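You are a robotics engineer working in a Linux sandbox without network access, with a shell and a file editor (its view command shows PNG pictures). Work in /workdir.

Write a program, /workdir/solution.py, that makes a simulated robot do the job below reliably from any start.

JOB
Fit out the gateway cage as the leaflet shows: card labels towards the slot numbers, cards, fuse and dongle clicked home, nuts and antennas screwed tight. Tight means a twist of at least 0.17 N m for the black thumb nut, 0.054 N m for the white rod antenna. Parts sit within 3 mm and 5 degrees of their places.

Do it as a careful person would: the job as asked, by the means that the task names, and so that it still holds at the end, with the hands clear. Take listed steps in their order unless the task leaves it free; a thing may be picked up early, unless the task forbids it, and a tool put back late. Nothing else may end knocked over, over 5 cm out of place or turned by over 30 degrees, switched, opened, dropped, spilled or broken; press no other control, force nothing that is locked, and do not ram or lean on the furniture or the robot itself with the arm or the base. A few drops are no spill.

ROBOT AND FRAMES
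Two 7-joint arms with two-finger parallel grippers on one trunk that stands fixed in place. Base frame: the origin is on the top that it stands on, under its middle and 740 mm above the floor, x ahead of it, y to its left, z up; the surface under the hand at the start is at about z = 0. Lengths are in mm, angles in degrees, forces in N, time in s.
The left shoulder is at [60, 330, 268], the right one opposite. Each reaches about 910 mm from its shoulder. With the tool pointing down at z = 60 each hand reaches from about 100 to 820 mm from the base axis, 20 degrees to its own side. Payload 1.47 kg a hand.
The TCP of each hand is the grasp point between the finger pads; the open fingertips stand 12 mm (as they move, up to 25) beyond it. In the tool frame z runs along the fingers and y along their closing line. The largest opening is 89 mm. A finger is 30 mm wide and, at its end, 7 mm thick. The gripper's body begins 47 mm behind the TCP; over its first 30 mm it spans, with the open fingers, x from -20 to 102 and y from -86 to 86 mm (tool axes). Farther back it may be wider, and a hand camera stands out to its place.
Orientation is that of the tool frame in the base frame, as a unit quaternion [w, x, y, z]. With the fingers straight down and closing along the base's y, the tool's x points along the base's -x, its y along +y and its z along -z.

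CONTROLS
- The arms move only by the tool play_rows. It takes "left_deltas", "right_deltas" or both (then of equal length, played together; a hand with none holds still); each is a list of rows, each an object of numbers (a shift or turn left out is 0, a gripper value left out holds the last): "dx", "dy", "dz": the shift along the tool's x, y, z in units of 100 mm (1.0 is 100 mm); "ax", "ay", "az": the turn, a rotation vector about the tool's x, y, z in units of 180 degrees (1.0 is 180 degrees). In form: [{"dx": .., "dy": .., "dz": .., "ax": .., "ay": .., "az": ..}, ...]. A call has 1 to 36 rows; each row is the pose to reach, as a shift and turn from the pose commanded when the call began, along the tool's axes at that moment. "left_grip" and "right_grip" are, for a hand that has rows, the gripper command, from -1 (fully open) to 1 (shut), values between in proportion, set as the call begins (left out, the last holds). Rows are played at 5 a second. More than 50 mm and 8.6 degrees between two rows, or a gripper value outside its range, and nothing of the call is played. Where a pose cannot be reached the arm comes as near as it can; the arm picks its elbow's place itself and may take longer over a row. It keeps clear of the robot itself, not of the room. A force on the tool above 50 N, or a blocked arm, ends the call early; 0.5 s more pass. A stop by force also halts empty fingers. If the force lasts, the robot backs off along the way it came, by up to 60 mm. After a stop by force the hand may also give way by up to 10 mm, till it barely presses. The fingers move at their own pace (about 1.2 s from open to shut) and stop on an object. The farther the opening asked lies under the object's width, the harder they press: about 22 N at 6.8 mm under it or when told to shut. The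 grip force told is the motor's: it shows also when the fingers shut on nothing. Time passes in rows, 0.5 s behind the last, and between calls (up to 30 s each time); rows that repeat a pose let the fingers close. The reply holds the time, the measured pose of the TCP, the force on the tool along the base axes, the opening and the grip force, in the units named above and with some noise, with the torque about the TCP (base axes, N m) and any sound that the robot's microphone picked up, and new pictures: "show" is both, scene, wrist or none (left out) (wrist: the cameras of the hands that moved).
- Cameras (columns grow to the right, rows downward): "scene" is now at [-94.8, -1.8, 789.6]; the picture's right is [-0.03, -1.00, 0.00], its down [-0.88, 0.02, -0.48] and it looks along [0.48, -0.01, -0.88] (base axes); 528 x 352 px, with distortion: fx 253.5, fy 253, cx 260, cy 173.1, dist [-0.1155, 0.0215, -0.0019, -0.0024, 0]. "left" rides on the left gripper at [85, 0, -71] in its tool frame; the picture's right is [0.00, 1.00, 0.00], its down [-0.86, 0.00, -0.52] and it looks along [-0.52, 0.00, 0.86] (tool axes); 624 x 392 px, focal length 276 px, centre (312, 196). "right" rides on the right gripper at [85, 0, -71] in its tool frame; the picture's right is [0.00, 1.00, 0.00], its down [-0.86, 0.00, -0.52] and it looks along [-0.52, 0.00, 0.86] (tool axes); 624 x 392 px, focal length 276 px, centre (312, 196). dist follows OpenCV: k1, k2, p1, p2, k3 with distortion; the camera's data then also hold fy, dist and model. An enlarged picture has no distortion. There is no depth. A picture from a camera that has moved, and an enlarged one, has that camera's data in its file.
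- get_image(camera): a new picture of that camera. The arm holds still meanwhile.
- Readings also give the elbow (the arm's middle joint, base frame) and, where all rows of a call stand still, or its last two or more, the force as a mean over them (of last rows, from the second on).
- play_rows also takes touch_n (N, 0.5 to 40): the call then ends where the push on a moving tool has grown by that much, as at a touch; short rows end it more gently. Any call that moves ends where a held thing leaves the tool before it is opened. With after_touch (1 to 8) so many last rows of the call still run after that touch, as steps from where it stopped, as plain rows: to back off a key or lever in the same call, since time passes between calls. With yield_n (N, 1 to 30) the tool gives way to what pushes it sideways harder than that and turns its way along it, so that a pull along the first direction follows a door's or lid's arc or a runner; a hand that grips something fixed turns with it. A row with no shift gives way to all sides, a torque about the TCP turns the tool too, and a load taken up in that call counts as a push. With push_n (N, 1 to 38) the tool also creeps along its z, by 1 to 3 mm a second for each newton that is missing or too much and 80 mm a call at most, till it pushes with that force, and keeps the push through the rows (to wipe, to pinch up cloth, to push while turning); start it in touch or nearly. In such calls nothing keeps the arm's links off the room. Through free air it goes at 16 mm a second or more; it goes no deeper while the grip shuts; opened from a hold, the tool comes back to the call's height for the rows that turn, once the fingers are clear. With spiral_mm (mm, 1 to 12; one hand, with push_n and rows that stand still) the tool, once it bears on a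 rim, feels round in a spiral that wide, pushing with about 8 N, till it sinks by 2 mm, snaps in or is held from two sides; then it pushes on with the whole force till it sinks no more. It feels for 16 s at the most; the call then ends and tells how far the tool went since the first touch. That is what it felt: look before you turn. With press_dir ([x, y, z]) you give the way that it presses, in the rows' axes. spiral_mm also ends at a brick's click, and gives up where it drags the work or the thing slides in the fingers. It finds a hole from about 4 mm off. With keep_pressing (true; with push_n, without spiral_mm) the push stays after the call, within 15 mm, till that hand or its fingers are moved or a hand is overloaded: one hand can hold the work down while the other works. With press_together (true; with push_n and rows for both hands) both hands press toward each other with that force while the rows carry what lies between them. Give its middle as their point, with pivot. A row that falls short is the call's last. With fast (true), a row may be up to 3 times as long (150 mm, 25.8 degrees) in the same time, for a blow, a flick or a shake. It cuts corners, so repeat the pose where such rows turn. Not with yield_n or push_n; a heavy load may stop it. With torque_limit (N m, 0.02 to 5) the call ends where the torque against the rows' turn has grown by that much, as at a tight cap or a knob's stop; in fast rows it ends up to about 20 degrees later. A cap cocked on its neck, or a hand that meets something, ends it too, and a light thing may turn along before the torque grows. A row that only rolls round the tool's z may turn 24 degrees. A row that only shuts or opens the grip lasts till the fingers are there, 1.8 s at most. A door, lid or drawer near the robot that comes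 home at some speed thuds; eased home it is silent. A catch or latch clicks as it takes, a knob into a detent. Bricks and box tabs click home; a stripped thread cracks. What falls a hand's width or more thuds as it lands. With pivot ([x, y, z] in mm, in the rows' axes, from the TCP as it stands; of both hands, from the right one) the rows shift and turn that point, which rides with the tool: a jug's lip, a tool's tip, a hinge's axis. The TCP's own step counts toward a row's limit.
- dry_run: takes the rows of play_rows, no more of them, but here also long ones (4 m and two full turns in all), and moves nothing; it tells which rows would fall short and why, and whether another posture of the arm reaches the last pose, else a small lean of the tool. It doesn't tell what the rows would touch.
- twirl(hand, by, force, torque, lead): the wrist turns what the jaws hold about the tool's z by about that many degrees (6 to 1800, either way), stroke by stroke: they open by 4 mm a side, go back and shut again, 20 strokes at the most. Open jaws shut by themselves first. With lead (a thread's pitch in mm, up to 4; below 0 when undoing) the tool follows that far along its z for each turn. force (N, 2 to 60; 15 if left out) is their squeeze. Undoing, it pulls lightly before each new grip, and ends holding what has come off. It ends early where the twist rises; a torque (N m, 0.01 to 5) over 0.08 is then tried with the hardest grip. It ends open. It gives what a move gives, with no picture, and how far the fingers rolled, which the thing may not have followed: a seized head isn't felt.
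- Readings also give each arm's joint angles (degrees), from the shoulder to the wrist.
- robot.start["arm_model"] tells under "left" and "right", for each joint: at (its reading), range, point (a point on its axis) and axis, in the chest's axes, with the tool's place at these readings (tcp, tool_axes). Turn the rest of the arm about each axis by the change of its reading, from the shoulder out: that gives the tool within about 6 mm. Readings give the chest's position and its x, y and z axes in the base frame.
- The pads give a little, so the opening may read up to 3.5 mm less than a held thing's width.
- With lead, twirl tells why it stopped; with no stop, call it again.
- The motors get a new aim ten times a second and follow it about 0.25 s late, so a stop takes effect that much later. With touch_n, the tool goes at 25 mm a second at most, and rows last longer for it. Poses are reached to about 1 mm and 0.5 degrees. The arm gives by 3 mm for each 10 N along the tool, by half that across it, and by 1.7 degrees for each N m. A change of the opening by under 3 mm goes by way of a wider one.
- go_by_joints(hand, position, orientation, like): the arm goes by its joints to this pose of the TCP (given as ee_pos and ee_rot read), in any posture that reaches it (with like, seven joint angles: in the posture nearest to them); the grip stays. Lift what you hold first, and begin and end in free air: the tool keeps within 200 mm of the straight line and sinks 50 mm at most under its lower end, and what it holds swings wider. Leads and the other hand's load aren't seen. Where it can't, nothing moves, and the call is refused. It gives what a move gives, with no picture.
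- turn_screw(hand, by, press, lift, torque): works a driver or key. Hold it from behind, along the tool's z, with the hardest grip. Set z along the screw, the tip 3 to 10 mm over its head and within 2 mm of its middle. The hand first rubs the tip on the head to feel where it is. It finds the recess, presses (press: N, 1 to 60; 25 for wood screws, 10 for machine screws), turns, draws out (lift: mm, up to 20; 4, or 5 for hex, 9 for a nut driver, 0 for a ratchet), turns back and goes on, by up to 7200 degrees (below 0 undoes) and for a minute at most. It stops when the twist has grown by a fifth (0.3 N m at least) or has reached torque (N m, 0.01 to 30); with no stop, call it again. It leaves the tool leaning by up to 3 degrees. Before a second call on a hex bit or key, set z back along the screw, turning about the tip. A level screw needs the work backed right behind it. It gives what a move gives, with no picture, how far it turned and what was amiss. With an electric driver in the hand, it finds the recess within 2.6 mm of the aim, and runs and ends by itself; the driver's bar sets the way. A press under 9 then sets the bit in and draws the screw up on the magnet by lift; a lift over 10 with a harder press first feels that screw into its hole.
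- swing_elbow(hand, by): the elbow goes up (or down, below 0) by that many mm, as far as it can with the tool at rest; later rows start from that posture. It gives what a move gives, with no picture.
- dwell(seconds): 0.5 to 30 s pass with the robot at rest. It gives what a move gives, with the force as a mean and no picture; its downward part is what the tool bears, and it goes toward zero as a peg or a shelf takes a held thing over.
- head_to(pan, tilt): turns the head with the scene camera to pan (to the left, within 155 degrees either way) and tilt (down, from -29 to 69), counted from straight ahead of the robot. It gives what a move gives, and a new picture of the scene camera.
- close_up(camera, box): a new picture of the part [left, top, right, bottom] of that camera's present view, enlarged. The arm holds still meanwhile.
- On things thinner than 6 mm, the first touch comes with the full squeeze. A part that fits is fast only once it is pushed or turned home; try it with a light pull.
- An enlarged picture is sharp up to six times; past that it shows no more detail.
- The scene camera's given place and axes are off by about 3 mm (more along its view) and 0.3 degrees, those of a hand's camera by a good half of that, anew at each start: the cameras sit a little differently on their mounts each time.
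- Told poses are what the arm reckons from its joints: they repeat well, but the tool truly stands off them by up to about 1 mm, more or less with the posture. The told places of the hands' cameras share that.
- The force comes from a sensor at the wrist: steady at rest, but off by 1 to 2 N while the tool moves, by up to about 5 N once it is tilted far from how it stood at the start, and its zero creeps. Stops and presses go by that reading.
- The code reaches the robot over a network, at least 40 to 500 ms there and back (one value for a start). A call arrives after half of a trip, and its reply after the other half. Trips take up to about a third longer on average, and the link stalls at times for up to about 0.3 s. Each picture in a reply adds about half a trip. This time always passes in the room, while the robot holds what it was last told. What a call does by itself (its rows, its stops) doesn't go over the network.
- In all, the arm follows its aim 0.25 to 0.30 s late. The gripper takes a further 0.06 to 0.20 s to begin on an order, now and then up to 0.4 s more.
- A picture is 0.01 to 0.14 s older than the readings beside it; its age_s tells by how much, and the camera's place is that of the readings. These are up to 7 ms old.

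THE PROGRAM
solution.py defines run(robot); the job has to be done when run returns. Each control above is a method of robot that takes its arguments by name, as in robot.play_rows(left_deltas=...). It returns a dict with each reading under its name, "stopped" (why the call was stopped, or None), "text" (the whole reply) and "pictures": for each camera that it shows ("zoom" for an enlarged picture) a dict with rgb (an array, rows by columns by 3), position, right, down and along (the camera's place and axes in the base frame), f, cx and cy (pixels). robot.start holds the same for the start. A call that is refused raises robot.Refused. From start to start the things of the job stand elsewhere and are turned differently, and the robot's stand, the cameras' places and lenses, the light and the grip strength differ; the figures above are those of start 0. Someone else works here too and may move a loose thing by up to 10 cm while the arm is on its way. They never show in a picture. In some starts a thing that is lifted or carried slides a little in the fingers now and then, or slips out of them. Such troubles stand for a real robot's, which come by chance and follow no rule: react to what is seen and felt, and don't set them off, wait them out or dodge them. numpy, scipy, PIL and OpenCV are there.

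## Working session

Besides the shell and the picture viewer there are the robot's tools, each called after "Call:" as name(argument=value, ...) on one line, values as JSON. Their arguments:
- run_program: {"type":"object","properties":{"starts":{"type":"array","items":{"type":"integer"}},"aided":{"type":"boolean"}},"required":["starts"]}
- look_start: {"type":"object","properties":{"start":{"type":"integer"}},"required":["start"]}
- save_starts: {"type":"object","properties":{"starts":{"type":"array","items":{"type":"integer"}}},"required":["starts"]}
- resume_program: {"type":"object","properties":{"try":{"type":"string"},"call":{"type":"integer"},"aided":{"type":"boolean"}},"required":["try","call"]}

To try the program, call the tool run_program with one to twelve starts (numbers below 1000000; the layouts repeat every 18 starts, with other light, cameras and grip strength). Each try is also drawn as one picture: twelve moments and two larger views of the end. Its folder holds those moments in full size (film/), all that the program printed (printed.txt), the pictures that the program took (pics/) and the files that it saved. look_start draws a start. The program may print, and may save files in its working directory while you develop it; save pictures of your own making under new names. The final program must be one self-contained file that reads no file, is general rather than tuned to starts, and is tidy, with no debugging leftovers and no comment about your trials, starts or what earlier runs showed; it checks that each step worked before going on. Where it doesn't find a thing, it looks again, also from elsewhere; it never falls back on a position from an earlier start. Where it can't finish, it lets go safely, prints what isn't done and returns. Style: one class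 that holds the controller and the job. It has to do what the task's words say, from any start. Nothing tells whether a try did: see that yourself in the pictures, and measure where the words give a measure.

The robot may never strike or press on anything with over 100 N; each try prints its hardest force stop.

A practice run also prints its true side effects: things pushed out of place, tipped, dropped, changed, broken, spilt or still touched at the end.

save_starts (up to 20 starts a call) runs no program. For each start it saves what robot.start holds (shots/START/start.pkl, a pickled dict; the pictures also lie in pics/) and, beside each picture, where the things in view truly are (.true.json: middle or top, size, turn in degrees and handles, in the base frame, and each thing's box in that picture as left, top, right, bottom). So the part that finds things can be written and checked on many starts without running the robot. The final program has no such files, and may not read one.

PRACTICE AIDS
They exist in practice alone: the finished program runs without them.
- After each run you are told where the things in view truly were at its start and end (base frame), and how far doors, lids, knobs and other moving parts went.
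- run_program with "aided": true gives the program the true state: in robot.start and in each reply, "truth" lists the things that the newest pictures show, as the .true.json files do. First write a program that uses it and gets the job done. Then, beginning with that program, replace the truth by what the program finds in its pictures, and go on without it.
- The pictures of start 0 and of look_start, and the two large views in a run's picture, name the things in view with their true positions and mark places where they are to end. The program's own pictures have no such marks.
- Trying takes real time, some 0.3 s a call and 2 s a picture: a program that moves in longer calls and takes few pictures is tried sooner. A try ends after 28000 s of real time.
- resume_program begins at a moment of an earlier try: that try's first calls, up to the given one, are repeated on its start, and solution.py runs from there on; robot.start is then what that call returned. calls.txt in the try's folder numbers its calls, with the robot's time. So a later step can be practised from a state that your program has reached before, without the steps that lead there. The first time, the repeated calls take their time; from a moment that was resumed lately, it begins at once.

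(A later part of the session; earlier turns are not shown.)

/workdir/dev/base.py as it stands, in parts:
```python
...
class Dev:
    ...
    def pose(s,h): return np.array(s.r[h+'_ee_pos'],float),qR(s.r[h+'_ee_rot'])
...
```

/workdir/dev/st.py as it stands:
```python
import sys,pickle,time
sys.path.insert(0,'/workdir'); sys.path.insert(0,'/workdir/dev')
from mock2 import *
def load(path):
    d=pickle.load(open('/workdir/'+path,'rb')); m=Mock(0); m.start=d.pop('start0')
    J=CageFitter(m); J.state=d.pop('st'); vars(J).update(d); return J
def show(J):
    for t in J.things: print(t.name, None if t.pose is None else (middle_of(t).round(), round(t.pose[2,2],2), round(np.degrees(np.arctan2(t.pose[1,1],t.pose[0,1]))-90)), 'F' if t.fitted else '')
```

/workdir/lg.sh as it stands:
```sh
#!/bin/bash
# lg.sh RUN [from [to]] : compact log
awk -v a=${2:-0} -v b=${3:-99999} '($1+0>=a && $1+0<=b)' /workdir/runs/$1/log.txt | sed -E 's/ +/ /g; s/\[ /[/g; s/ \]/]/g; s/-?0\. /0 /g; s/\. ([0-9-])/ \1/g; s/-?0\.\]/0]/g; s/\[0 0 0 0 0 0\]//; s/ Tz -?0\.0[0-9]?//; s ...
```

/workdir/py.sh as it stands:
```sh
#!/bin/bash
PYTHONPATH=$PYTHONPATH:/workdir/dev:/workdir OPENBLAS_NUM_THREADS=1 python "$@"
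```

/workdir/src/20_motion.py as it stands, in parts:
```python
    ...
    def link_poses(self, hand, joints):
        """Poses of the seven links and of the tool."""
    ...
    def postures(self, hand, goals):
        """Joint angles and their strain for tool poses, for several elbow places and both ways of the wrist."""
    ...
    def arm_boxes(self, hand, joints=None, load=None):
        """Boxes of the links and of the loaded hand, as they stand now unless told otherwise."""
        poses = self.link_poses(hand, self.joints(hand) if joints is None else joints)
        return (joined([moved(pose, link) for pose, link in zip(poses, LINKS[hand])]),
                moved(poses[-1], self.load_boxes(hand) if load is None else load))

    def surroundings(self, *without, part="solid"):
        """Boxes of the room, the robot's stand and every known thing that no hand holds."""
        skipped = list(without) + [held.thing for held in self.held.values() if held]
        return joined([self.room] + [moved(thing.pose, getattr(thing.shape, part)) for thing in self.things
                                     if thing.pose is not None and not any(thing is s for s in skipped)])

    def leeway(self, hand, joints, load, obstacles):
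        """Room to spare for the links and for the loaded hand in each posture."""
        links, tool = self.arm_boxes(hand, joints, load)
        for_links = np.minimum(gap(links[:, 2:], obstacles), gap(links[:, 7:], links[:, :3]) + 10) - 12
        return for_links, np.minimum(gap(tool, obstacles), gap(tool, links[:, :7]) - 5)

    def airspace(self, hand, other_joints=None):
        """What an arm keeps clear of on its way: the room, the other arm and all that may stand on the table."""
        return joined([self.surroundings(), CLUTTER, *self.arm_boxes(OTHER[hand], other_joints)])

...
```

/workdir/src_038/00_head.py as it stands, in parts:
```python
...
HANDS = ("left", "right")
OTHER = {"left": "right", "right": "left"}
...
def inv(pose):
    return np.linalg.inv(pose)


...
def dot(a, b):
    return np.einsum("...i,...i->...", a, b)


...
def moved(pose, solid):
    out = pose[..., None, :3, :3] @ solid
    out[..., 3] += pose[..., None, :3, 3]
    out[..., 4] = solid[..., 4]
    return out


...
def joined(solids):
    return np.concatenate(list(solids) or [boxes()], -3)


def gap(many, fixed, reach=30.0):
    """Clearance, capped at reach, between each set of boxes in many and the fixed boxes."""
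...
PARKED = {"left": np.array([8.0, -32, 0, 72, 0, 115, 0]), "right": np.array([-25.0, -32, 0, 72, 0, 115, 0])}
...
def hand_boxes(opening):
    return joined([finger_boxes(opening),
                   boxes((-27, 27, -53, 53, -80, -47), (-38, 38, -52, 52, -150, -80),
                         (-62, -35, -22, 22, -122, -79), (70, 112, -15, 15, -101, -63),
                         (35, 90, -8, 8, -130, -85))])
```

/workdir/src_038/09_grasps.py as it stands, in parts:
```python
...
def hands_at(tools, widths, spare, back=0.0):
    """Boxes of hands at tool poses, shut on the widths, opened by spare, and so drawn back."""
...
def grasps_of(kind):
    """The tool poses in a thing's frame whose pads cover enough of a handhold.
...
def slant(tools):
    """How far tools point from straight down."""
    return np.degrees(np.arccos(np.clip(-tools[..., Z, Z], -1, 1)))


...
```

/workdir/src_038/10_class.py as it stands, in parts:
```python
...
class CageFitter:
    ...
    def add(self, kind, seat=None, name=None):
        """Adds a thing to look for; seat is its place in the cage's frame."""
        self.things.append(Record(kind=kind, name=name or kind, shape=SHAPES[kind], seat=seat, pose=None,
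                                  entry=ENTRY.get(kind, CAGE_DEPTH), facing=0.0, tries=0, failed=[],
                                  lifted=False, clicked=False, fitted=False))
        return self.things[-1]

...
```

View /workdir/v/b.png

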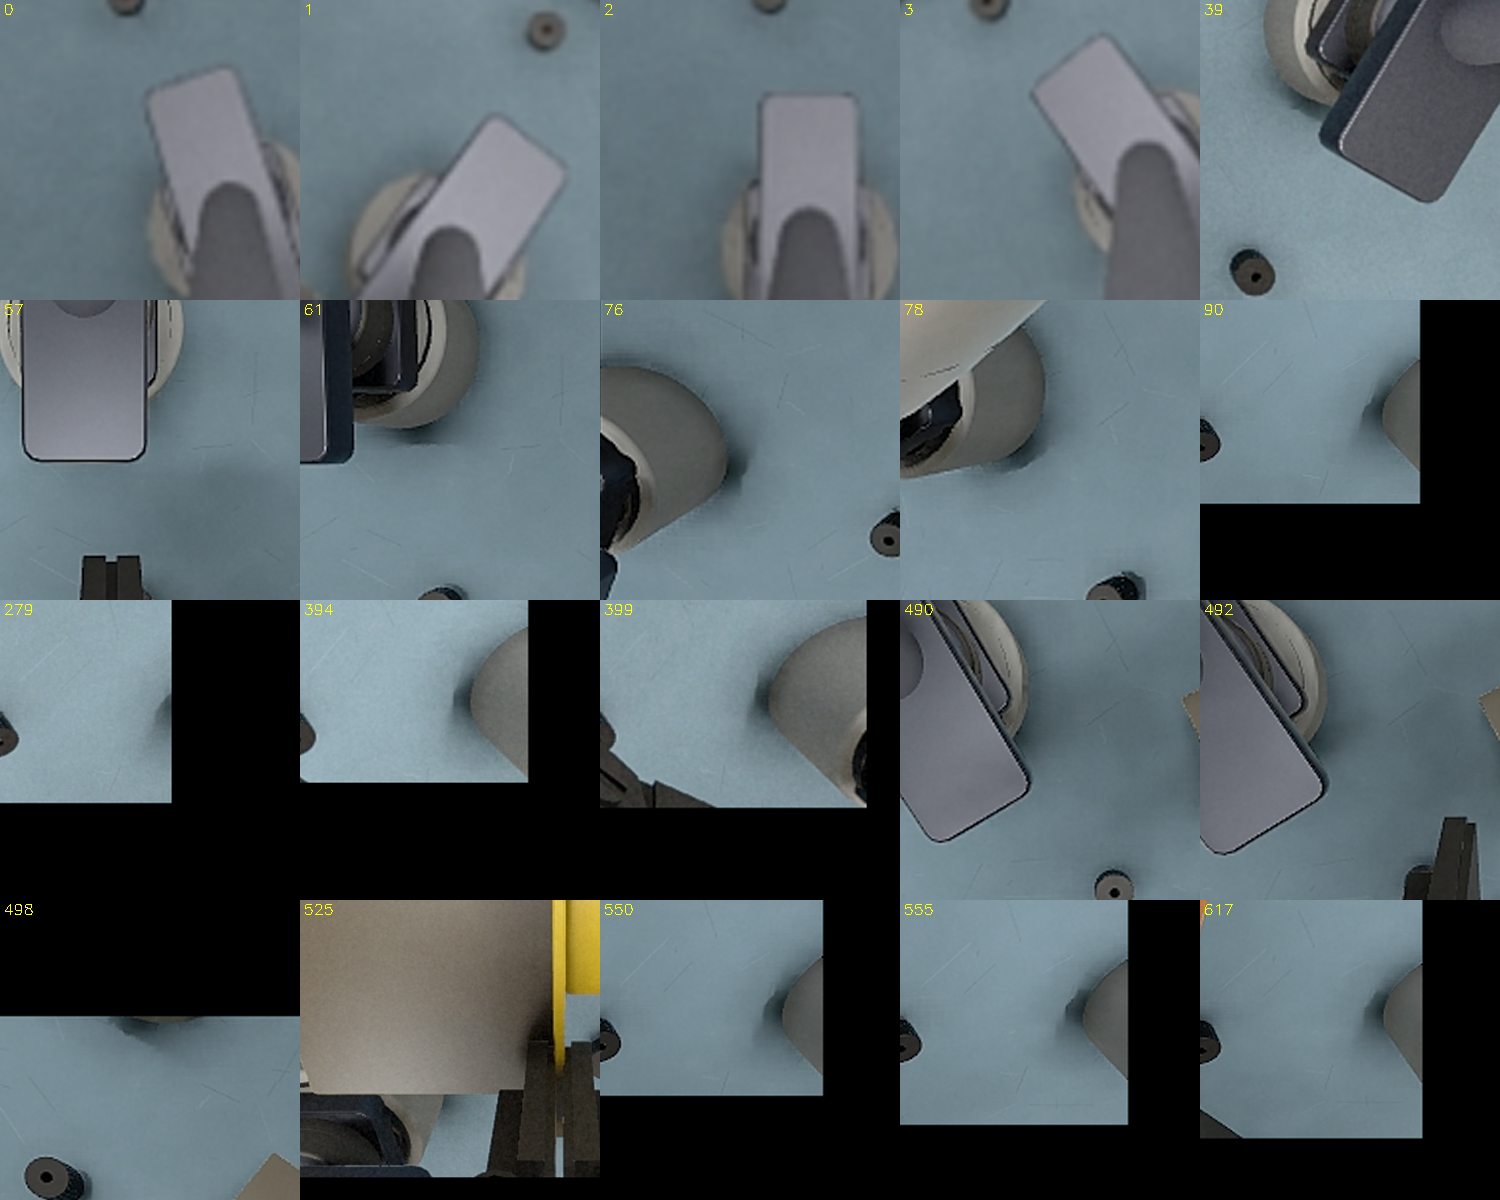

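```bash
cd /workdir; cat > dev/t31.py <<'E'
from st import *
J=load('runs/038_start135/state1089.pkl')
t=[t for t in J.things if t.name=='nut 2'][0]
print(t.pose.round(2), t.tries)
show(J)
g=grasps_of('nut'); tools=t.pose@g.poses; others=J.surroundings(t)
idx=np.flatnonzero(slant(tools)<62)
room=np.concatenate([gap(hands_at(tools[i],g.width[i],6,25),others,5) for i in np.array_split(idx,10)])
ok=idx[room>0.7]; print(len(idx),len(ok))
hd=np.degrees(np.arctan2(-tools[ok,1,2],-tools[ok,0,2]))
S=set()
for k,h in zip(ok,hd):
    key=(round(h),round(slant(tools[k])),int(tools[k,2,0]>0))
    if key in S: continue
    S.add(key)
    out=[]
    for hand in HANDS:
        j,s=J.postures(hand,tools[k]); b=s.argmin()
        if np.isfinite(s[b]):
            lw=J.leeway(hand,j[b][None],hand_boxes(16),J.airspace(hand,PARKED[OTHER[hand]]))[0]
            lw2=J.leeway(hand,j[b][None],hand_boxes(16),J.surroundings())[0]
            out.append((hand,round(s[b]),j[b].round().astype(int).tolist(),lw.round(),lw2.round()))
    print(key,out)
E
./py.sh dev/t31.py
```

```text
[[ 0.9 -0.4  0.  65.2]
 [ 0.4  0.9 -0.  34.9]
 [-0.   0.   1.  -0.6]
 [ 0.   0.   0.   1. ]] 2
cage (array([ 336., -160.,   52.]), np.float64(1.0), -90) 
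tray (array([360., 126.,  17.]), np.float64(1.0), -91) 
tray (array([ 356., -444.,   17.]), np.float64(1.0), -90) 
fan None F
filter None F
green card of slot 2 None F
red card of slot 1 None F
black card of slot 4 None F
yellow card of slot 3 None F
orange card of slot 7 None F
blue card of slot 6 None F
green card of slot 5 None F
lock bar None F
nut 1 None F
nut 2 (array([65., 35.,  8.]), np.float64(1.0), 22) 
fuse (array([ 419., -301.,   19.]), np.float64(1.0), -28) 
dongle (array([ 286., -470.,   27.]), np.float64(1.0), -270) 
antenna of slot 3 (array([ 286., -415.,   37.]), np.float64(1.0), -240) 
antenna of slot 7 (array([ 286., -365.,   36.]), np.float64(1.0), 0) 
9480 0
```

```bash
cd /workdir; grep -n -i "force\b\|above 50\|STOP" runs/038_start83/log.txt | grep -v "touch\|push on\|twist" | cut -c1-330 | head; echo; grep -n -i "force\b\|above 50\|STOP" runs/038_start126/log.txt | grep -v "touch\|push on\|twist" | cut -c1-330 | head; for s in 83 126 101 87; do echo == $s; grep SAY runs/038_start$s/log.txt | grep -v "is fitted" | cut -c1-200; done
```

```text
388:459 720  . go_b l [  -7.    5.   -4.  102.   16.   47. -130.] {} @ [661.4 412.2 347.8] F [ 0.2  0.3 -1. ] w 2.4 24.8 Tz -0.03 | stopped (left hand): the force on the tool passed its limit at 65 N (the readings are from after the stop) ['stops so far: 1, the hardest at 65 N']
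389:459 720 SAY a move was stopped: stopped (left hand): the force on the tool passed its limit at 65 N (the readings are from after the stop); the commanded pose is now the measured one
390:460 724  . go_b l [  5.  -3.   7. 110.   6.  54. -92.] {} @ [586.  202.4 329.8] F [ 0.8  0.3 -0.8] w 2.4 24.9 Tz -0.02 |  ['stops so far: 1, the hardest at 65 N']
391:461 725  . go_b l [ 16.  -0.  19. 131.  -3.  40. -54.] {} @ [455.3  60.3 166.2] F [ 0.3  0.  -0.4] w 2.4 24.5 Tz 0.0 |  ['stops so far: 1, the hardest at 65 N']
394:464 735  . play l [0. 0. 0. 0. 0. 0.] {'left_grip': 0.7662921348314606} @ [455.6  59.1  42.6] F [0. 0. 0.] w 10.0 0.0 Tz 0.01 |  ['stops so far: 1, the hardest at 65 N']
395:465 737  . play l [  0.   0. -35.  -0.   0.   0.] {} @ [450.3  62.   76.8] F [0.5 0.3 0. ] w 10.0 0.0 Tz 0.01 |  ['stops so far: 1, the hardest at 65 N']
396:466 739  . play l [  5.5 -11.9 -74.1  -0.    0.    0. ] {} @ [450.5  61.7 152.4] F [ 0.1  0.5 -0.1] w 10.0 0.1 Tz 0.0 |  ['stops so far: 1, the hardest at 65 N']
399:467 740  . go_b l [ 24.  14.   1. 112.  22.  64. -43.] {} @ [471.   58.9 160.6] F [0.2 0.2 0. ] w 10.0 0.2 Tz 0.0 |  ['stops so far: 1, the hardest at 65 N']
400:470 743  . go_b l [ 34.  -4.  10. 135.  -9.  38. -72.] {} @ [408.2  26.4 169.2] F [ 0.1  0.3 -0.2] w 10.0 0.1 Tz -0.01 |  ['stops so far: 1, the hardest at 65 N']
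403:473 747  . play l [0. 0. 0. 0. 0. 0.] {'left_grip': 0.6314606741573034} @ [408.3  26.2 169.1] F [ 0.3  0.2 -0.1] w 15.9 0.0 Tz -0.01 |  ['stops so far: 1, the hardest at 65 N']

344:415 627  . play l [ 0.  -3.4 -0.1 -2.  -0.  -0. ] {'push_n': 6} @ [481.9 359.8 103.8] F [ 2.4 -1.6 -0.1] w 13.6 28.2 Tz 0.19 | row 3 (right hand): the force on the tool passed its limit at 50 N (the readings are from after the stop) ['stops so far: 1, the hardest at 50 N']
346:417 631  . play l [0. 0. 0. 0. 0. 0.] {'left_grip': 0.5415730337078652} @ [487.2 353.9 103.8] F [ 0.   0.5 -0.1] w 20.0 0.1 Tz -0.02 |  ['stops so far: 1, the hardest at 50 N']
347:418 632  . play l [  0.  -0. -35.  -0.  -0.   0.] {} @ [488.1 352.  138.2] F [-0.1  0.7  0.1] w 20.0 0.1 Tz -0.03 |  ['stops so far: 1, the hardest at 50 N']
348:419 636  . play r [   0.    0. -150.   -0.   -0.    0.] {} @ [416.6 248.7 171.2] F [0.3 0.1 0.2] w 0.0 21.7 Tz 0.02 |  ['stops so far: 1, the hardest at 50 N']
349:420 637  . go_b r [ 41.  21.   0.  86.  14.  56. 121.] {} @ [525.8 129.1 296.5] F [ 1.4 -0.2  0.9] w 0.0 22.1 Tz 0.07 |  ['stops so far: 1, the hardest at 50 N']
350:421 640  . go_b r [-25. -32.  -0.  72.   0. 115.  60.] {} @ [ 261.8 -424.8  665.6] F [0.5 0.2 0.3] w 0.0 21.6 Tz 0.02 |  ['stops so far: 1, the hardest at 50 N']
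351:422 641  . go_b l [ 16. -23.   1. 137.  -1.  62.  17.] {} @ [414.5 225.2 250.6] F [-0.1  0.4  0. ] w 20.0 0.1 Tz -0.03 |  ['stops so far: 1, the hardest at 50 N']
352:425 644  . go_b l [ 49. -18.   2. 133. -20.  78.  -5.] {} @ [326.  121.9 246.6] F [-0.2  0.4 -0.2] w 20.0 0.0 Tz -0.04 |  ['stops so far: 1, the hardest at 50 N']
357:428 648  . go_b l [-15. -13.  -1. 136.  23.  54.  91.] {} @ [467.1 388.5 208.4] F [-0.2  0.5 -0.2] w 20.0 0.1 Tz -0.03 |  ['stops so far: 1, the hardest at 50 N']
358:431 652  . go_b l [ 26.  16.   1. 112. -29.  82. 130.] {} @ [476.2 249.9 152.3] F [ 0.2  0.4 -0.2] w 20.0 0.2 Tz 0.0 |  ['stops so far: 1, the hardest at 50 N']
== 83
459 720 SAY a move was stopped: stopped (left hand): the force on the tool passed its limit at 65 N (the readings are from after the stop); the commanded pose is now the measured one
725 1118 SAY there was no way to grasp the lock bar
731 1126 SAY there was no way to grasp the lock bar
737 1134 SAY there was no way to grasp the lock bar
867 1347 SAY the lock bar slipped out of the fingers
== 126
427 645 SAY the yellow card of slot 3 was caught and has to be grasped anew
492 758 SAY the yellow card of slot 3 was caught and has to be grasped anew
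== 101
676 1087 SAY there is no way to the seat of the green card of slot 5
842 1348 SAY the lock bar slipped out of the fingers
1115 2072 SAY there was no way to grasp the fuse
1150 2141 SAY the fingers didn't get round the fuse
1173 2190 SAY the fingers didn't get round the fuse
1315 2423 SAY there is no way to the seat of the fuse
== 87
329 654 SAY the red card of slot 1 slipped out of the fingers
330 655 SAY a move was stopped: stopped in row 1 (left hand): the held thing left the tool; the commanded pose is now the measured one
1100 2536 SAY the antenna of slot 7 slipped out of the fingers
1101 2538 SAY a move was stopped: stopped (left hand): the held thing left the tool; the commanded pose is now the measured one
```

```bash
cd /workdir; W=250 ./lg.sh 038_start83 440 466; ls runs/038_start83/*.pkl | head -12
```

```text
442 690 . go_b l [3 -8 1 106 2 65 -13.]  @ [563.3 285.9 376.6] F [0.6 0.6 -0.3] w 10.0 0.1
443 693 . go_b l [4 5 0 125 4 38 -121.]  @ [575.9 293.4 167.9] F [0.2 0.1 0.2] w 10.0 0.0
445 694 JUDGE yellow card of slot 3 2 merit 0.77 score 0.84 n 744 at [602.9 275 8.5] up 0.16 fc 20 moved [-0.6 0 -0.2 0 0.3 -0.3]
445 694 PICK yellow card of slot 3 40 left cost 157 w 2.4 16.4 [-6.1 50 2.] [1 0 0.2] [1.7 29.1 0 116.8 35.5 18.8 -153.1]
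446 698 l  {g0.63} @ [575.9 293.5 168.3] F [0.3 0.1 0.4] w 15.9 0.0
447 699 . go_b l [-2 14 1 118 22 33 -140]  @ [633 315.2 160] F [0.5 0.1 -0.2] w 15.9 0.1
448 703 l [-0.3 31.7 80.4 0.2 -0.1 0.1] {touch_n: 8} @ [632.7 315.9 73.4] F [-0.1 0.4 0.2] w 15.9 0.1
450 704 JUDGE yellow card of slot 3 3 merit 0.78 score 0.84 n 1083 at [602.8 275.1 8.5] up 0.16 fc 20 moved [0 0 -0.1 0 0 -0.1]
450 704 JUDGE yellow card of slot 3 1 merit 0.88 score 0.95 n 290 at [602.8 275.2 8.3] up 0.16 fc 20 moved [0.1 0.1 -0.2 0.1 -0.1 -0.1]
451 705 l [0.2 -0.1 8.2 -0.4 0.4 0] {touch_n: 8} @ [634.7 313.6 65.9] F [0.5 0 0.3] w 15.9 0.1
452 708 l [-0.7 0 27 0.3 0 0.1] {touch_n: 5} @ [643.4 309.2 41.] F [0.7 -0.1 0.2] w 15.9 0.0
453 710 l  {g1.0} @ [643.9 309.3 41.1] F [-0.1 0.1 0.7] w 3.2 25.1
454 712 l [0.1 -3.7 -9.3 0 0 0] {touch_n: 6} @ [643.4 309.3 51.] F [0.2 0.1 -0.4] w 2.7 24.9
455 714 l [0.2 -11.1 -27.9 0 0 0] {touch_n: 20} @ [643.3 308.9 80.6] F [0.6 0.3 -0.8] w 2.4 24.6
456 716 l [0.5 -36.5 -91.8 0 0 0]  @ [643.7 308.4 179.7] F [0.6 -0.1 -0.4] w 2.4 25.2
458 717 HOLD yellow card of slot 3 score 0.98 n 298 fc 20 [0.3 -0.3 0.3 0 -3.8 0]
459 720 . go_b l [-7 5 -4 102 16 47 -130]  @ [661.4 412.2 347.8] F [0.2 0.3 -1.] w 2.4 24.8 | stopped (left hand): the force on the tool passed its limit at 65 N (the readings are from after the stop) [stops so far: 1, the hardest at 65 N]
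459 720 SAY a move was stopped: stopped (left hand): the force on the tool passed its limit at 65 N (the readings are from after the stop); the commanded pose is now the measured one
460 724 . go_b l [5 -3 7 110 6 54 -92.]  @ [586 202.4 329.8] F [0.8 0.3 -0.8] w 2.4 24.9 | [stops so far: 1, the hardest at 65 N]
461 725 . go_b l [16 0 19 131 -3 40 -54.]  @ [455.3 60.3 166.2] F [0.3 0 -0.4] w 2.4 24.5 | [stops so far: 1, the hardest at 65 N]
462 731 l [-8 17.8 113 0 0 0] {touch_n: 5} @ [456.2 60 52.] F [0.4 0.2 -0.3] w 2.4 24.7 | [stops so far: 1, the hardest at 65 N]
463 734 l [-2.1 4.9 24.9 -0.2 0 0] {touch_n: 3} @ [455.6 59.1 42.6] F [-0.1 0.3 0.4] w 2.4 24.9 | row 9 (left hand): TOUCH [stops so far: 1, the hardest at 65 N]
464 735 l  {g0.76} @ [455.6 59.1 42.6] F [0 0 0] w 10.0 0.0 | [stops so far: 1, the hardest at 65 N]
465 737 l [0 0 -35 0 0 0]  @ [450.3 62 76.8] F [0.5 0.3 0] w 10.0 0.0 | [stops so far: 1, the hardest at 65 N]
466 739 l [5.5 -11.9 -74.1 0 0 0]  @ [450.5 61.7 152.4] F [0.1 0.5 -0.1] w 10.0 0.1 | [stops so far: 1, the hardest at 65 N]
466 739 DUMP cpu 104
466 739 PART yellow card of slot 3
runs/038_start83/state0163.pkl
runs/038_start83/state0203.pkl
runs/038_start83/state0242.pkl
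runs/038_start83/state0316.pkl
runs/038_start83/state0368.pkl
runs/038_start83/state0436.pkl
runs/038_start83/state0466.pkl
runs/038_start83/state0526.pkl
runs/038_start83/state0574.pkl
runs/038_start83/state0648.pkl
runs/038_start83/state0716.pkl
runs/038_start83/state0725.pkl
```

```bash
cd /workdir; W=200 ./lg.sh 038_start126 400 417; W=200 ./lg.sh 038_start126 462 482
```

```text
400 592 l [0 0 -35 0 0 0]  @ [488.1 351.4 140.3] F [-0.1 0.4 -0.1] w 38.1 0.1
401 595 . go_b l [-7 -3 4 131 1 52 39.]  @ [489.4 350.5 163.2] F [0.1 0.5 -0.1] w 38.1 0.1
402 598 r  {g1.0} @ [262.6 -424.6 665.4] F [0.3 -0.2 0.3] w 0.0 21.2
403 602 . go_b r [36 17 3 85 11 60 95.]  @ [537.6 92.5 329.9] F [-0.1 -0.2 0.6] w 0.0 21.5
404 604 . go_b r [55 31 1 88 15 46 136.]  @ [416.4 245.4 179.] F [0 0.3 0.6] w 0.0 21.7
405 610 r [0.1 -0.2 149.6 0.2 -0.1 0.2] {touch_n: 6} @ [416.6 296.5 39.4] F [0.1 0.3 0.3] w 0.0 22.1
406 612 r [5.6 0.2 15.1 0 0 -0.2] {touch_n: 4} @ [416.9 296.2 31.7] F [-0.4 0 1.2] w 0.0 21.9 | row 7 (right hand): TOUCH 
407 614 r  {push_n: 29, keep_pressing: True} @ [417.2 296.8 31.4] F [-9 -15.2 27.8] w 0.0 22.4
408 616 l [0.5 -0.8 33.3 -0.1 -0.1 0] {touch_n: 8} @ [488.8 351.3 130] F [0 0.5 -0.1] w 38.1 0.1
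409 619 l [0.1 0.2 27 -0.1 -0.1 0] {touch_n: 5} @ [489 351.2 102.9] F [-0.1 0.5 -0.1] w 38.1 0.1
410 620 l  {g1.0} @ [488.9 351.1 103.] F [0.3 0.1 -0.1] w 12.1 28.2
411 622 l [0 -3.4 0.1 -2 0 0] {push_n: 6} @ [486.8 354.8 103.3] F [2.3 2 -5.1] w 12.3 27.8 Tz 0.18
412 623 l [0 -3.4 0.1 -2 0 0] {push_n: 6} @ [485.3 356 103.5] F [4.8 -0.7 -5.4] w 12.3 28.2 Tz 0.21
413 625 l [0 -3.4 0.1 -2 0 0] {push_n: 6} @ [483.9 356.9 103.5] F [6.7 -3.6 -4.8] w 12.8 27.7 Tz 0.13
414 626 l [0 -3.4 0 -2 0 0] {push_n: 6} @ [482.3 358 103.6] F [8.7 -4.9 -5.5] w 13.2 27.9 Tz 0.12
415 627 l [0 -3.4 -0.1 -2 0 0] {push_n: 6} @ [481.9 359.8 103.8] F [2.4 -1.6 -0.1] w 13.6 28.2 Tz 0.19 | row 3 (right hand): the force on the tool passed its limit at 50 N (the readings are from after
416 629 l [-1.1 11 2.5 8 -0.6 0.8] {touch_n: 35} @ [487.4 353.7 103.9] F [-2.5 4.3 2.6] w 12.1 27.9 Tz 0.2 | [stops so far: 1, the hardest at 50 N]
417 631 l  {g0.54} @ [487.2 353.9 103.8] F [0 0.5 -0.1] w 20.0 0.1 | [stops so far: 1, the hardest at 50 N]
462 706 l [0 -3.4 0 -2 0 0] {push_n: 6} @ [481.3 362.2 104.1] F [5.6 0.5 -6.3] w 12.8 27.6 Tz 0.25 | [stops so far: 1, the hardest at 50 N]
463 707 l [0 -3.4 0.1 -2 0 0] {push_n: 6} @ [479.8 363.1 104.1] F [7.2 -1.2 -4.8] w 13.2 27.8 Tz 0.26 | [stops so far: 1, the hardest at 50 N]
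464 709 l [0 -3.4 0 -2 0 0] {push_n: 6} @ [478.3 364.3 104.3] F [7.7 -4.8 -5.7] w 13.6 28.2 Tz 0.34 | [stops so far: 1, the hardest at 50 N]
465 710 l [0 -3.5 -0.1 -2 0 0] {push_n: 6} @ [476.7 365.6 104.6] F [8.7 -5.8 -4.2] w 13.6 27.8 Tz 0.35 | [stops so far: 1, the hardest at 50 N]
466 712 l [0 -3.5 -0.1 -2 0 0] {push_n: 6} @ [472.5 369.8 104.7] F [7.2 -3.4 -6.5] w 14.3 27.8 Tz 0.51 | [stops so far: 1, the hardest at 50 N]
467 713 l [0 -3.5 0 -2 0 0] {push_n: 6} @ [471.4 371 104.9] F [7.7 -5.1 -5.2] w 14.7 27.5 Tz 0.49 | [stops so far: 1, the hardest at 50 N]
468 715 l [0 -3.5 -0.1 -2 0 0] {push_n: 6} @ [469.3 372.6 104.6] F [10.2 -8.6 -5.4] w 14.7 28.2 Tz 0.63 | [stops so far: 1, the hardest at 50 N]
469 716 l [0 -3.6 -0.2 -2 0 0] {push_n: 6} @ [467 375 105.2] F [7.9 -7.3 -4.3] w 14.7 28.1 Tz 0.5 | [stops so far: 1, the hardest at 50 N]
470 718 l [0 -3.6 -0.2 -2 0 0] {push_n: 6} @ [462.6 378.4 105.6] F [4.4 -5.5 -2.7] w 14.3 27.6 Tz 0.38 | [stops so far: 1, the hardest at 50 N]
471 719 l [0 -3.7 -0.1 -2 0 0] {push_n: 6} @ [457.8 383.1 105.9] F [-0.6 -1.9 -5.8] w 13.6 28.1 Tz 0.27 | [stops so far: 1, the hardest at 50 N]
472 720 l [0 -3.8 0 -2 0 0] {push_n: 6} @ [455.9 387.3 113.1] F [-2.4 2.7 -2.] w 13.2 27.8 Tz -0.19 | [stops so far: 1, the hardest at 50 N]
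473 724 r [0 0 -150 0 0 0]  @ [433.8 166.4 156.6] F [-0.1 0.4 0.3] w 0.0 21.9 | [stops so far: 1, the hardest at 50 N]
474 726 l [3.3 44.9 -90.1 0 0 0]  @ [455.8 386.7 214.2] F [-0.2 0.9 -0.7] w 12.1 28.2 | [stops so far: 1, the hardest at 50 N]
475 729 . go_b r [38 16 -1 89 5 66 123.]  @ [527.8 45.9 293.] F [0.1 -0.3 0.4] w 0.0 22.1 | [stops so far: 1, the hardest at 50 N]
476 730 . go_b r [28 5 -6 84 5 78 108.]  @ [558.6 -104.3 419.1] F [0.3 0.2 0.6] w 0.0 22.0 | [stops so far: 1, the hardest at 50 N]
477 732 . go_b r [12 -7 -4 80 3 90 94.]  @ [518.7 -250.9 526.4] F [-0.1 -0.2 0.2] w 0.0 21.2 | [stops so far: 1, the hardest at 50 N]
478 734 . go_b r [-6 -20 0 77 2 101 79.]  @ [416.2 -360.3 609.3] F [0 -0.2 0.1] w 0.0 21.7 | [stops so far: 1, the hardest at 50 N]
479 735 . go_b r [-25 -32 0 72 0 115 60]  @ [262.1 -423.4 664.6] F [0.1 -0.5 0.1] w 0.0 21.8 | [stops so far: 1, the hardest at 50 N]
480 737 . go_b l [-4 -25 -3 120 9 86 49.]  @ [405.6 331.7 359.7] F [-0.2 0.6 -0.7] w 12.1 27.7 | [stops so far: 1, the hardest at 50 N]
481 739 . go_b l [0 -20 1 144 1 98 90]  @ [227.4 326 197.9] F [-0.1 0.5 -0.3] w 12.1 27.4 | [stops so far: 1, the hardest at 50 N]
482 744 l [-0.4 76.6 85.3 0 0 0] {touch_n: 5} @ [227.6 325.8 83.1] F [0 0.2 -0.3] w 12.1 28.7 | [stops so far: 1, the hardest at 50 N]
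```

```bash
cd /workdir; grep -E "^45[6-9] |^460 " runs/038_start83/calls.txt | cut -c1-400; cat > dev/t32.py <<'E'
from st import *
J=load('runs/038_start83/state0436.pkl')
print(J.table); print(J.room[:6].round(2)); show(J)
E
./py.sh dev/t32.py; ls runs/038_start83/film; ls runs/038_start83/ev | grep 45; ls runs/038_start83/dbg | head -3
```

```text
456 717.4 s close_up
457 719.9 s go_by_joints
458 723.7 s go_by_joints
459 725.4 s go_by_joints
460 731.4 s play_rows
[[-104. -708.]
 [ 696.  692.]]
[[[    1.      0.      0.    150.   1050. ]
  [    0.      1.      0.      0.   1500. ]
  [    0.      0.      1.    -25.     25. ]]

 [[    1.      0.      0.    948.    252. ]
  [    0.      1.      0.      0.   1500. ]
  [    0.      0.      1.    750.    750. ]]

 [[    1.      0.      0.    150.   1050. ]
  [    0.      1.      0.   1093.5   406.5]
  [    0.      0.      1.    750.    750. ]]

 [[    1.      0.      0.    648.    552. ]
  [    0.      1.      0.  -1121.5   378.5]
  [    0.      0.      1.    750.    750. ]]

 [[    0.5     0.     -0.9   573.6   157.5]
  [    0.      1.      0.     -4.    218. ]
  [    0.9     0.      0.5   134.7     9.5]]

 [[    0.5     0.     -0.9   605.5   127.5]
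  [    0.      1.      0.     -4.    218. ]
  [    0.9     0.      0.5   151.5    26.5]]]
cage (array([247.,  28.,  52.]), np.float64(1.0), -3) 
tray (array([ 306., -295.,   17.]), np.float64(1.0), -90) 
tray (array([310., 274.,  17.]), np.float64(1.0), -270) 
fan None F
filter None F
green card of slot 2 None F
red card of slot 1 None F
black card of slot 4 None F
yellow card of slot 3 (array([603., 275.,   8.]), np.float64(0.17), -32) 
orange card of slot 7 (array([359., 274.,  48.]), np.float64(1.0), -90) 
blue card of slot 6 (array([281., 291.,  45.]), np.float64(0.9), -17) 
green card of slot 5 (array([ 435., -124.,    8.]), np.float64(0.16), -260) 
lock bar (array([214., 275.,  17.]), np.float64(1.0), -90) 
nut 1 (array([ 74., 145.,   9.]), np.float64(1.0), 42) 
nut 2 (array([148., 198.,   8.]), np.float64(1.0), -233) 
fuse (array([  30., -222.,   19.]), np.float64(1.0), -83) 
dongle (array([ 237., -320.,   25.]), np.float64(1.0), -92) 
antenna of slot 3 (array([ 236., -265.,   36.]), np.float64(1.0), 0) 
antenna of slot 7 (array([ 236., -215.,   36.]), np.float64(1.0), -180) 
00_0s.png
01_35s.png
02_109s.png
03_201s.png
04_357s.png
05_676s.png
06_836s.png
07_1144s.png
08_1413s.png
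09_1800s.png
10_2456s.png
11_2682s.png
0445_J2.pkl
0450_J1.pkl
0450_J3.pkl
0458_H1.pkl
0104_j40_cag.jpg
0141_j40_cag.jpg
0141_j40_tra.jpg
```

```bash
cd /workdir; cat dev/t30.py; cat mk.py; cat dev/debug.py 2>/dev/null || ls dev
```

```text
from st import *
import glob,re
np.set_printoptions(precision=0,suppress=True,linewidth=200)
M=[]
for f in sorted(sum([glob.glob('runs/%s_*/log.txt'%r) for r in sys.argv[1:]],[])):
    J=load(sorted(glob.glob(f[:-7]+'state*.pkl'))[0])
    q={'l':None,'r':None}; tp=0
    for l in open(f):
        m=re.match(r'(\d+) (\d+)\s+\. (go_b|play|twir|swin) (l|r) \[([^\]]*)\].* w (\S+) (\S+)',l)
        if m:
            h=m[4]; hand={'l':'left','r':'right'}[h]
            if m[3]=='go_b':
                g=np.array(m[5].split(),float)
                if q[h] is not None:
                    Q=np.linspace(q[h],g,25); LP=J.link_poses(hand,Q); p=LP[-1][:,:3,3]
                    dev=norm(p-np.linspace(p[0],p[-1],25)).max()
                    L,T=J.arm_boxes(hand,Q,hand_boxes(20)); room=min(gap(L[:,2:],J.room).min(),gap(T,J.room).min())
                    hi=min(p[0,2],p[-1,2]); parked=abs(g-PARKED[hand])[:6].max()<8
                    M.append((f[5:8]+f[14:-8],int(m[1]),h,q[h].astype(int),g.astype(int),round(dev),round(room),round(hi),parked,float(m[6])>0.8 and float(m[7])>5))
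                q[h]=g
            elif m[3]=='play' and abs(np.array(m[5].split(),float)).max()<1: pass
            else: q[h]=None
print(len(M),'high',sum(m[7]>380 and not m[8] for m in M))
for m in M:
    if m[5]>190 or m[6]<-12: print(*m)
import glob,sys
s=''.join(open(f).read() for f in sorted(glob.glob('/workdir/src/*.py')))
if 'final' not in sys.argv:
    s=s.replace('import functools','import os; os.environ["OPENBLAS_NUM_THREADS"]="1"\nimport functools',1)+open('/workdir/dev/debug.py').read()
    if len(sys.argv)>1 and sys.argv[1]!='-': s=s.replace('RESUME = None','RESUME = %r'%('/workdir/'+sys.argv[1]))
    if len(sys.argv)>2: s=s.replace('EXP = None','EXP = %r'%open(sys.argv[2]).read())
open('/workdir/solution.py','w').write(s); compile(s,'solution.py','exec'); print(len(s.split('\n')),'lines')


# ======== development only
import os, pickle, time, traceback
cv2.setNumThreads(1)
np.set_printoptions(precision=1, suppress=True, linewidth=200)
DEG = np.array([1, 1, 1, 57.3, 57.3, 57.3])
def _overlay(v, shape, pose, others):
    im = (255 * (v.rgb / 255.) ** .8).astype(np.uint8)
    i, P, m = outline(shape, pose, v.eye, joined([others, v.blockers]))
    for u in project(v, placed(pose, P))[0]:
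        if abs(u).max() < 3000: cv2.circle(im, (int(u[0] * 16), int(u[1] * 16)), 12, (255, 0, 255), -1, cv2.LINE_AA, 4)
    return im
class Debug(CageFitter):
    n = 0
    def log(s, *a):
        with open('log.txt', 'a') as f: print(s.n, '%.0f' % s.state['time'], *a, file=f)
    def say(s, t):
        s.log('SAY', t)
        if str(t).startswith(('not done', 'the cage is fitted')): print(str(t)[:60])
    def call(s, control, **k):
        s.n += 1
        try: r = super().call(control, **k)
        except s.robot.Refused as e: s.log('REFUSED', control, np.round(k.get('like', 0)), str(e)[:40]); raise
        h = k.get('hand') or ('left' if 'left_deltas' in k else 'right' if 'right_deltas' in k else None)
        extra = [l for l in r['text'].split('\n') if l and not l.startswith(('time', 'left_', 'right_', 'chest', 'head', 'left joints allow', 'right joints allow')) and l != r['stopped']]
        if h:
            a = {x: y for x, y in k.items() if x not in ('hand', 'position', 'orientation', 'like', 'press_dir') and 'deltas' not in x}
            d = np.array(list(k[h + '_deltas'][-1].values())) * [100, 100, 100, 180, 180, 180] if control == 'play_rows' else s.joints(h).round()
            s.log(' .', control[:4], h[0], d, a, '@', s.tool(h)[:3, 3], 'F', s.force(h), 'w', s.state[h + '_gripper_width'], s.state[h + '_finger_force'], 'Tz', s.state[h + '_torque'][2], '|', (r['stopped'] or '').split('; the comm')[0].replace('the force on the tool changed by as much as was asked', 'TOUCH').replace('stopped in ', ''), extra or '')
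        if TORQUE and control == 'twirl' and 'torque asked' in str(r['stopped']) and s.now.name in ('nut 2', 'antenna of slot 7'):
            def T(d, **k):
                q = CageFitter.call(s, 'play_rows', show='wrist', **{h + '_deltas': [{'az': d / 180}] * 3}, **k); s.n += 1
                near = [t for t in q['truth'] if s.now.kind in t['name'] and norm(np.array(t['centre'][:2]) - s.tool(h)[:2, 3]) < 10]
                return '%.0f:%s:%.2f%s' % (np.degrees(np.arctan2(s.tool(h)[1, 0], s.tool(h)[0, 0])), near[0]['yaw'] if near else '?', q[h + '_torque'][2], q.get('heard', ''))
            curve = [T(0), T(0, **{h + '_grip': 1})] + [T(2) for i in range(12)]
            s.log('CURVE', s.now.name, *curve)
        elif any('ound' in l for l in extra): s.log(' .', control, extra)
        return r
    def view_of(s, shot):
        v = super().view_of(shot); v.rgb = shot.picture['rgb']; v.gains = s.arms[shot.hand].gains; return v
    def event(s, tag, thing, views, **k):
        V = [dict(png=cv2.imencode('.png', v.rgb)[1], f=v.f, cx=v.centre[0] + .5, cy=v.centre[1] + .5, pose=v.pose, gains=v.gains, blockers=v.blockers) for v in views]
        os.makedirs('ev', exist_ok=True)
        pickle.dump(dict(kind=thing.kind, views=V, others=s.surroundings(thing, part='opaque'), **k), open('ev/%04d_%s%d.pkl' % (s.n, tag, len(V)), 'wb'))
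    def draw(s, tag, views, thing, pose):
        os.makedirs('dbg', exist_ok=True)
        if views: cv2.imwrite('dbg/%04d_%s_%s.jpg' % (s.n, tag, thing.kind[:3]), np.hstack([_overlay(v, thing.shape, pose, s.surroundings(thing, part='opaque')) for v in views[-3:]])[..., ::-1])
    def judge(s, thing, views, slack, scales):
        f = thing.facing; r = super().judge(thing, views, slack, scales)
        if thing.kind != 'cage' or r.score < .55: s.event('J', thing, views, prior=thing.pose, pose=r.pose, slack=slack, scales=scales)
        s.log('JUDGE', thing.name, len(views), 'merit %.2f score %.2f n %d' % (r.merit, r.score, r.total), 'at', placed(r.pose, thing.shape.centre[None])[0], 'up %.2f' % r.pose[2, 2], 'fc %.0f' % thing.facing, 'moved', untwist(inv(thing.pose) @ r.pose) * DEG)
        s.draw('j%d' % len(views), views, thing, r.pose); return r
    def check_hold(s, hand):
        held = s.held[hand]; m = held.mount
        try: super().check_hold(hand)
        finally:
          if hasattr(held, 'view') and s.held[hand]:
            s.event('H', held.thing, [held.view], prior=s.tool(hand) @ m, pose=s.tool(hand) @ held.mount, tool=s.tool(hand), width=held.width)
            r = fit(held.thing.shape, s.tool(hand) @ held.mount, evidence(held.thing.shape, [held.view]), s.surroundings(part='opaque'), (.001,) * 6, (.2,), 1500)
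            s.log('HOLD', held.thing.name, 'score %.2f n %d fc %.0f' % (r.score, r.total, held.thing.facing), untwist(shift(z=-16) @ held.mount @ inv(m) @ shift(z=16)) * DEG); s.draw('hold', [held.view], held.thing, r.pose)
    def calibrate(s, hand):
        super().calibrate(hand); s.log('CAL', hand, (untwist(s.arms[hand].camera_error) * DEG * 10), s.cage.pose[:3, 3])
    def dump(s):
        d = {k: v for k, v in vars(s).items() if k not in ('robot', 'state') and not callable(v)}
        d['start0'] = s.robot.start; d['st'] = {k: v for k, v in s.state.items() if k != 'pictures'}
        pickle.dump(d, open('state%04d.pkl' % s.n, 'wb')); s.log('DUMP cpu %.0f' % time.process_time())
    def fit_part(s, thing):
        s.now = thing; s.dump(); s.log('PART', thing.name); return super().fit_part(thing)
    def press(s, hand, force, **k):
        r = super().press(hand, force, **k); s.off(hand); return r
    def lower(s, hand, height, **k):
        r = super().lower(hand, height, **k); s.off(hand); return r
    def off(s, h):
        if not s.held[h]: return
        t = s.held[h].thing; t.pose = s.tool(h) @ s.held[h].mount
        s.log('  OFF', untwist(inv(s.nearest_seat(t)) @ t.pose) * DEG)
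    def pick_options(s, thing):
        o = super().pick_options(thing)
        s.log('PICK', thing.name, len(o), *([o[0].hand, 'cost %.0f' % o[0].cost, 'w', o[0].grasp.width, o[0].grasp.opening, (o[0].grasp.pose @ shift(z=fingertip(o[0].grasp.width)))[:3, 3], o[0].grasp.pose[:3, 2], o[0].joints[1]] if o else []))
        return o
RESUME = None
TORQUE = False
EXP = None
def run(robot):
    if RESUME:
        d = pickle.load(open(RESUME, 'rb')); now = dict(robot.start); robot.start.update(d.pop('start0'))
        job = Debug(robot); job.state = {**d.pop('st'), **now}; vars(job).update(d)
        job.take_stock = lambda: None
        fresh = Debug(robot)
        for t, u in zip(job.things, fresh.things): vars(t).update({**vars(u), **{k: v for k, v in vars(t).items() if k not in ('seat', 'entry') and (k != 'shape' or t.kind == 'cage')}})
    else: job = Debug(robot)
    try: exec(EXP, {**globals(), 'job': job, 's': job}) if EXP else job.work()
    except BaseException: job.log(traceback.format_exc()); print(traceback.format_exc()[-300:])
    job.dump()
```

View /workdir/runs/038_start83/film/05_676s.png

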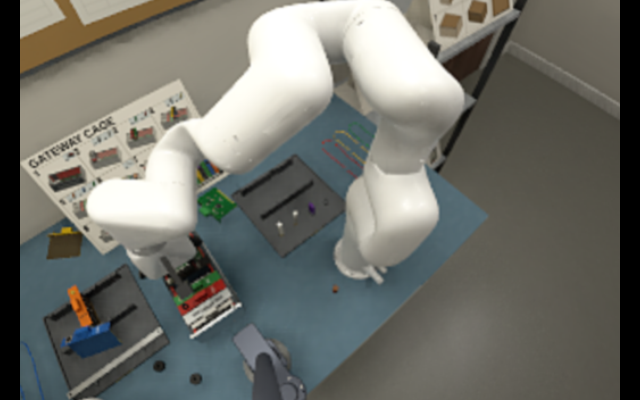

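```bash
cd /workdir; cat dev/mock2.py | head -60; cat > dev/t32.py <<'E'
from st import *
np.set_printoptions(precision=0,suppress=True,linewidth=200)
J=load('runs/038_start83/state0436.pkl')
e=pickle.load(open('runs/038_start83/ev/0458_H1.pkl','rb'))
t=[t for t in J.things if 'yellow' in t.name][0]
mount=inv(e['tool'])@e['pose']
load_=joined([hand_boxes(2.4),moved(mount,t.shape.solid)])
j,s=J.postures('left',e['tool']); k=np.argmin(abs(j-[-2,14,1,118,22,33,-140]).sum(1)); q0=j[k]; print(q0,s[k])
def ext(q):
    L,T=J.arm_boxes('left',np.array(q,float),load_)
    for nm,B in (('links',L),('tool',T)):
        w=dot(abs(B[...,:3]),B[...,None,:,4]); i=(B[:,0,3]+w[:,0]).argmax()
        print('   ',nm,i,len(B),'xmax',(B[i,0,3]+w[i,0]).round(),B[i,:,3],end='')
    print('  tcp',J.link_poses('left',np.array(q,float))[-1][:3,3],'self',gap(T[None],L[:7]),gap(T[None,15:],L[7:]))
q1=np.array([-7,5,-4,102,16,47,-130.])
for a in np.linspace(0,1.6,9): ext(q0+(q1-q0)*a)
E
./py.sh dev/t32.py
```

```text
"""kinematic check of the planning with true poses"""
import sys,os,pickle,time
sys.path.insert(0,'/workdir')
from solution import *
class Mock:
    class Refused(Exception): pass
    def __init__(s,n): s.start=pickle.load(open(f'/workdir/shots/{n}/start.pkl','rb'))
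    def go_by_joints(s,hand,position,orientation,like):
        return {hand+'_ee_pos':position,hand+'_ee_rot':orientation,hand+'_joint angles':like,'stopped':None}
RM=pickle.load(open('/workdir/data/room.pkl','rb'))
import solution
def setup(n):
    J=CageFitter(Mock(n)); lo,hi,L=RM[n]; L=shift(-3,0,4)@L@turn(Y,54-LEAFLET_SLOPE)
    solution.table_corners=lambda p:np.array([lo,hi]); solution.leaflet_pose=lambda *a:L; solution.straightened=lambda p:p
    J.robot.head_to=lambda **k:{'pictures':{'scene':0}}; J.size_up_room()
    G=pickle.load(open(f'/workdir/data/gt{n}.pkl','rb'))
    for t in J.things:
        for i,g in enumerate(G):
            if g[0]==t.kind: t.pose=G.pop(i)[1]; break
    ox,oy=round((lo[0]+50)/50)*50,round((lo[1]+756)/50)*50
    J.trays[0].pose=shift(356+ox,225+oy)@turn(Z,-90);J.trays[1].pose=shift(356+ox,-345+oy)@turn(Z,-90)
    b=J.steps[9]; b.pose=shift(z=11.5)@levelled(b.pose)
    return J
def put(J,h,q):
    p=J.link_poses(h,q)[-1]; J.state.update(J.robot.go_by_joints(h,p[:3,3],np.roll(Rotation.from_matrix(p[:3,:3]).as_quat(),1),q))
def plan_all(J,n):
    out=[]; t0=time.time()
    for t in J.steps:
        if t.pose is None: continue
        try:
            O=J.pick_options(t)
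            for o in O[:80:8]:
                J.park(OTHER[o.hand]); J.state[o.hand+'_gripper_width']=o.grasp.opening
                if J.travel(o.hand,o.joints[0]): break
            else: raise RuntimeError('NOPICK%d'%(len(O)))
            h=o.hand; put(J,h,o.joints[2]); J.held[h]=Record(thing=t,mount=inv(o.grasp.settled),width=o.grasp.width); J.state[h+'_gripper_width']=o.grasp.width; tag=h[0]+'%.0f'%o.cost+'f'*int(o.joints[1][5]<0)
            if not J.ready_to_fit(h):
                for a,b,g in itertools.islice(J.meetings(h),0,20,5):
                    J.state[b.hand+'_gripper_width']=g.opening
                    if J.travel(h,a.joints[0]) and J.travel(b.hand,b.joints[0]): break
                else: raise RuntimeError('NOMEET '+tag)
                put(J,h,a.joints[1]);put(J,b.hand,b.joints[1]);J.held[h]=None;J.held[b.hand]=Record(thing=t,mount=inv(g.pose),width=g.width);J.park(h);h=b.hand;tag+='>%.0f'%(a.cost+b.cost)
            elif slant(o.grasp.pose)>1: tag+='/%.0f'%slant(o.grasp.pose)
            J.rise=lambda h:0; J.carry_over(h)
            if t.kind in TIGHT:
                J.held[h]=None; t.pose=J.seat_of(t)@shift(z=4); O=J.pick_options(t); tag+='T'+(O[0].hand[0]+'%.0f'%O[0].cost if O else '!!')
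        except RuntimeError as e: tag='!!%s %s'%(e,middle_of(t).round())
        out.append(t.kind[:3]+':'+tag); J.held=dict.fromkeys(HANDS); t.pose=None; t.fitted=True; J.cage.shape=combined(J.cage.shape,t.shape,t.seat)
    print(n,' '.join(out),'t%.0f'%(time.time()-t0),flush=True)
if __name__=='__main__':
  for n in map(int,sys.argv[1:]): plan_all(setup(n),n)
[  -1.   14.    0.  114.   21.   36. -138.] 0.31413605360281927
    links 9 10 xmax 644.0 [589. 344. 343.]    tool 10 21 xmax 685.0 [624. 321. 238.]  tcp [644. 308. 179.] self [30.] [30.]
    links 9 10 xmax 647.0 [592. 361. 373.]    tool 10 21 xmax 692.0 [631. 340. 270.]  tcp [653. 328. 212.] self [30.] [30.]
    links 9 10 xmax 648.0 [593. 378. 404.]    tool 9 21 xmax 697.0 [673. 339. 312.]  tcp [659. 348. 245.] self [30.] [30.]
    links 9 10 xmax 646.0 [590. 395. 436.]    tool 9 21 xmax 699.0 [675. 360. 345.]  tcp [663. 368. 278.] self [30.] [30.]
    links 9 10 xmax 642.0 [586. 412. 467.]    tool 9 21 xmax 699.0 [674. 381. 379.]  tcp [664. 389. 312.] self [30.] [30.]
    links 9 10 xmax 634.0 [578. 429. 499.]    tool 9 21 xmax 695.0 [670. 402. 413.]  tcp [662. 410. 345.] self [30.] [30.]
    links 9 10 xmax 625.0 [568. 445. 530.]    tool 9 21 xmax 689.0 [664. 423. 447.]  tcp [657. 431. 379.] self [30.] [30.]
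    links 9 10 xmax 612.0 [555. 461. 561.]    tool 9 21 xmax 680.0 [654. 444. 481.]  tcp [649. 452. 413.] self [30.] [30.]
    links 9 10 xmax 597.0 [539. 475. 592.]    tool 16 21 xmax 668.0 [654. 421. 418.]  tcp [638. 472. 446.] self [30.] [30.]
```

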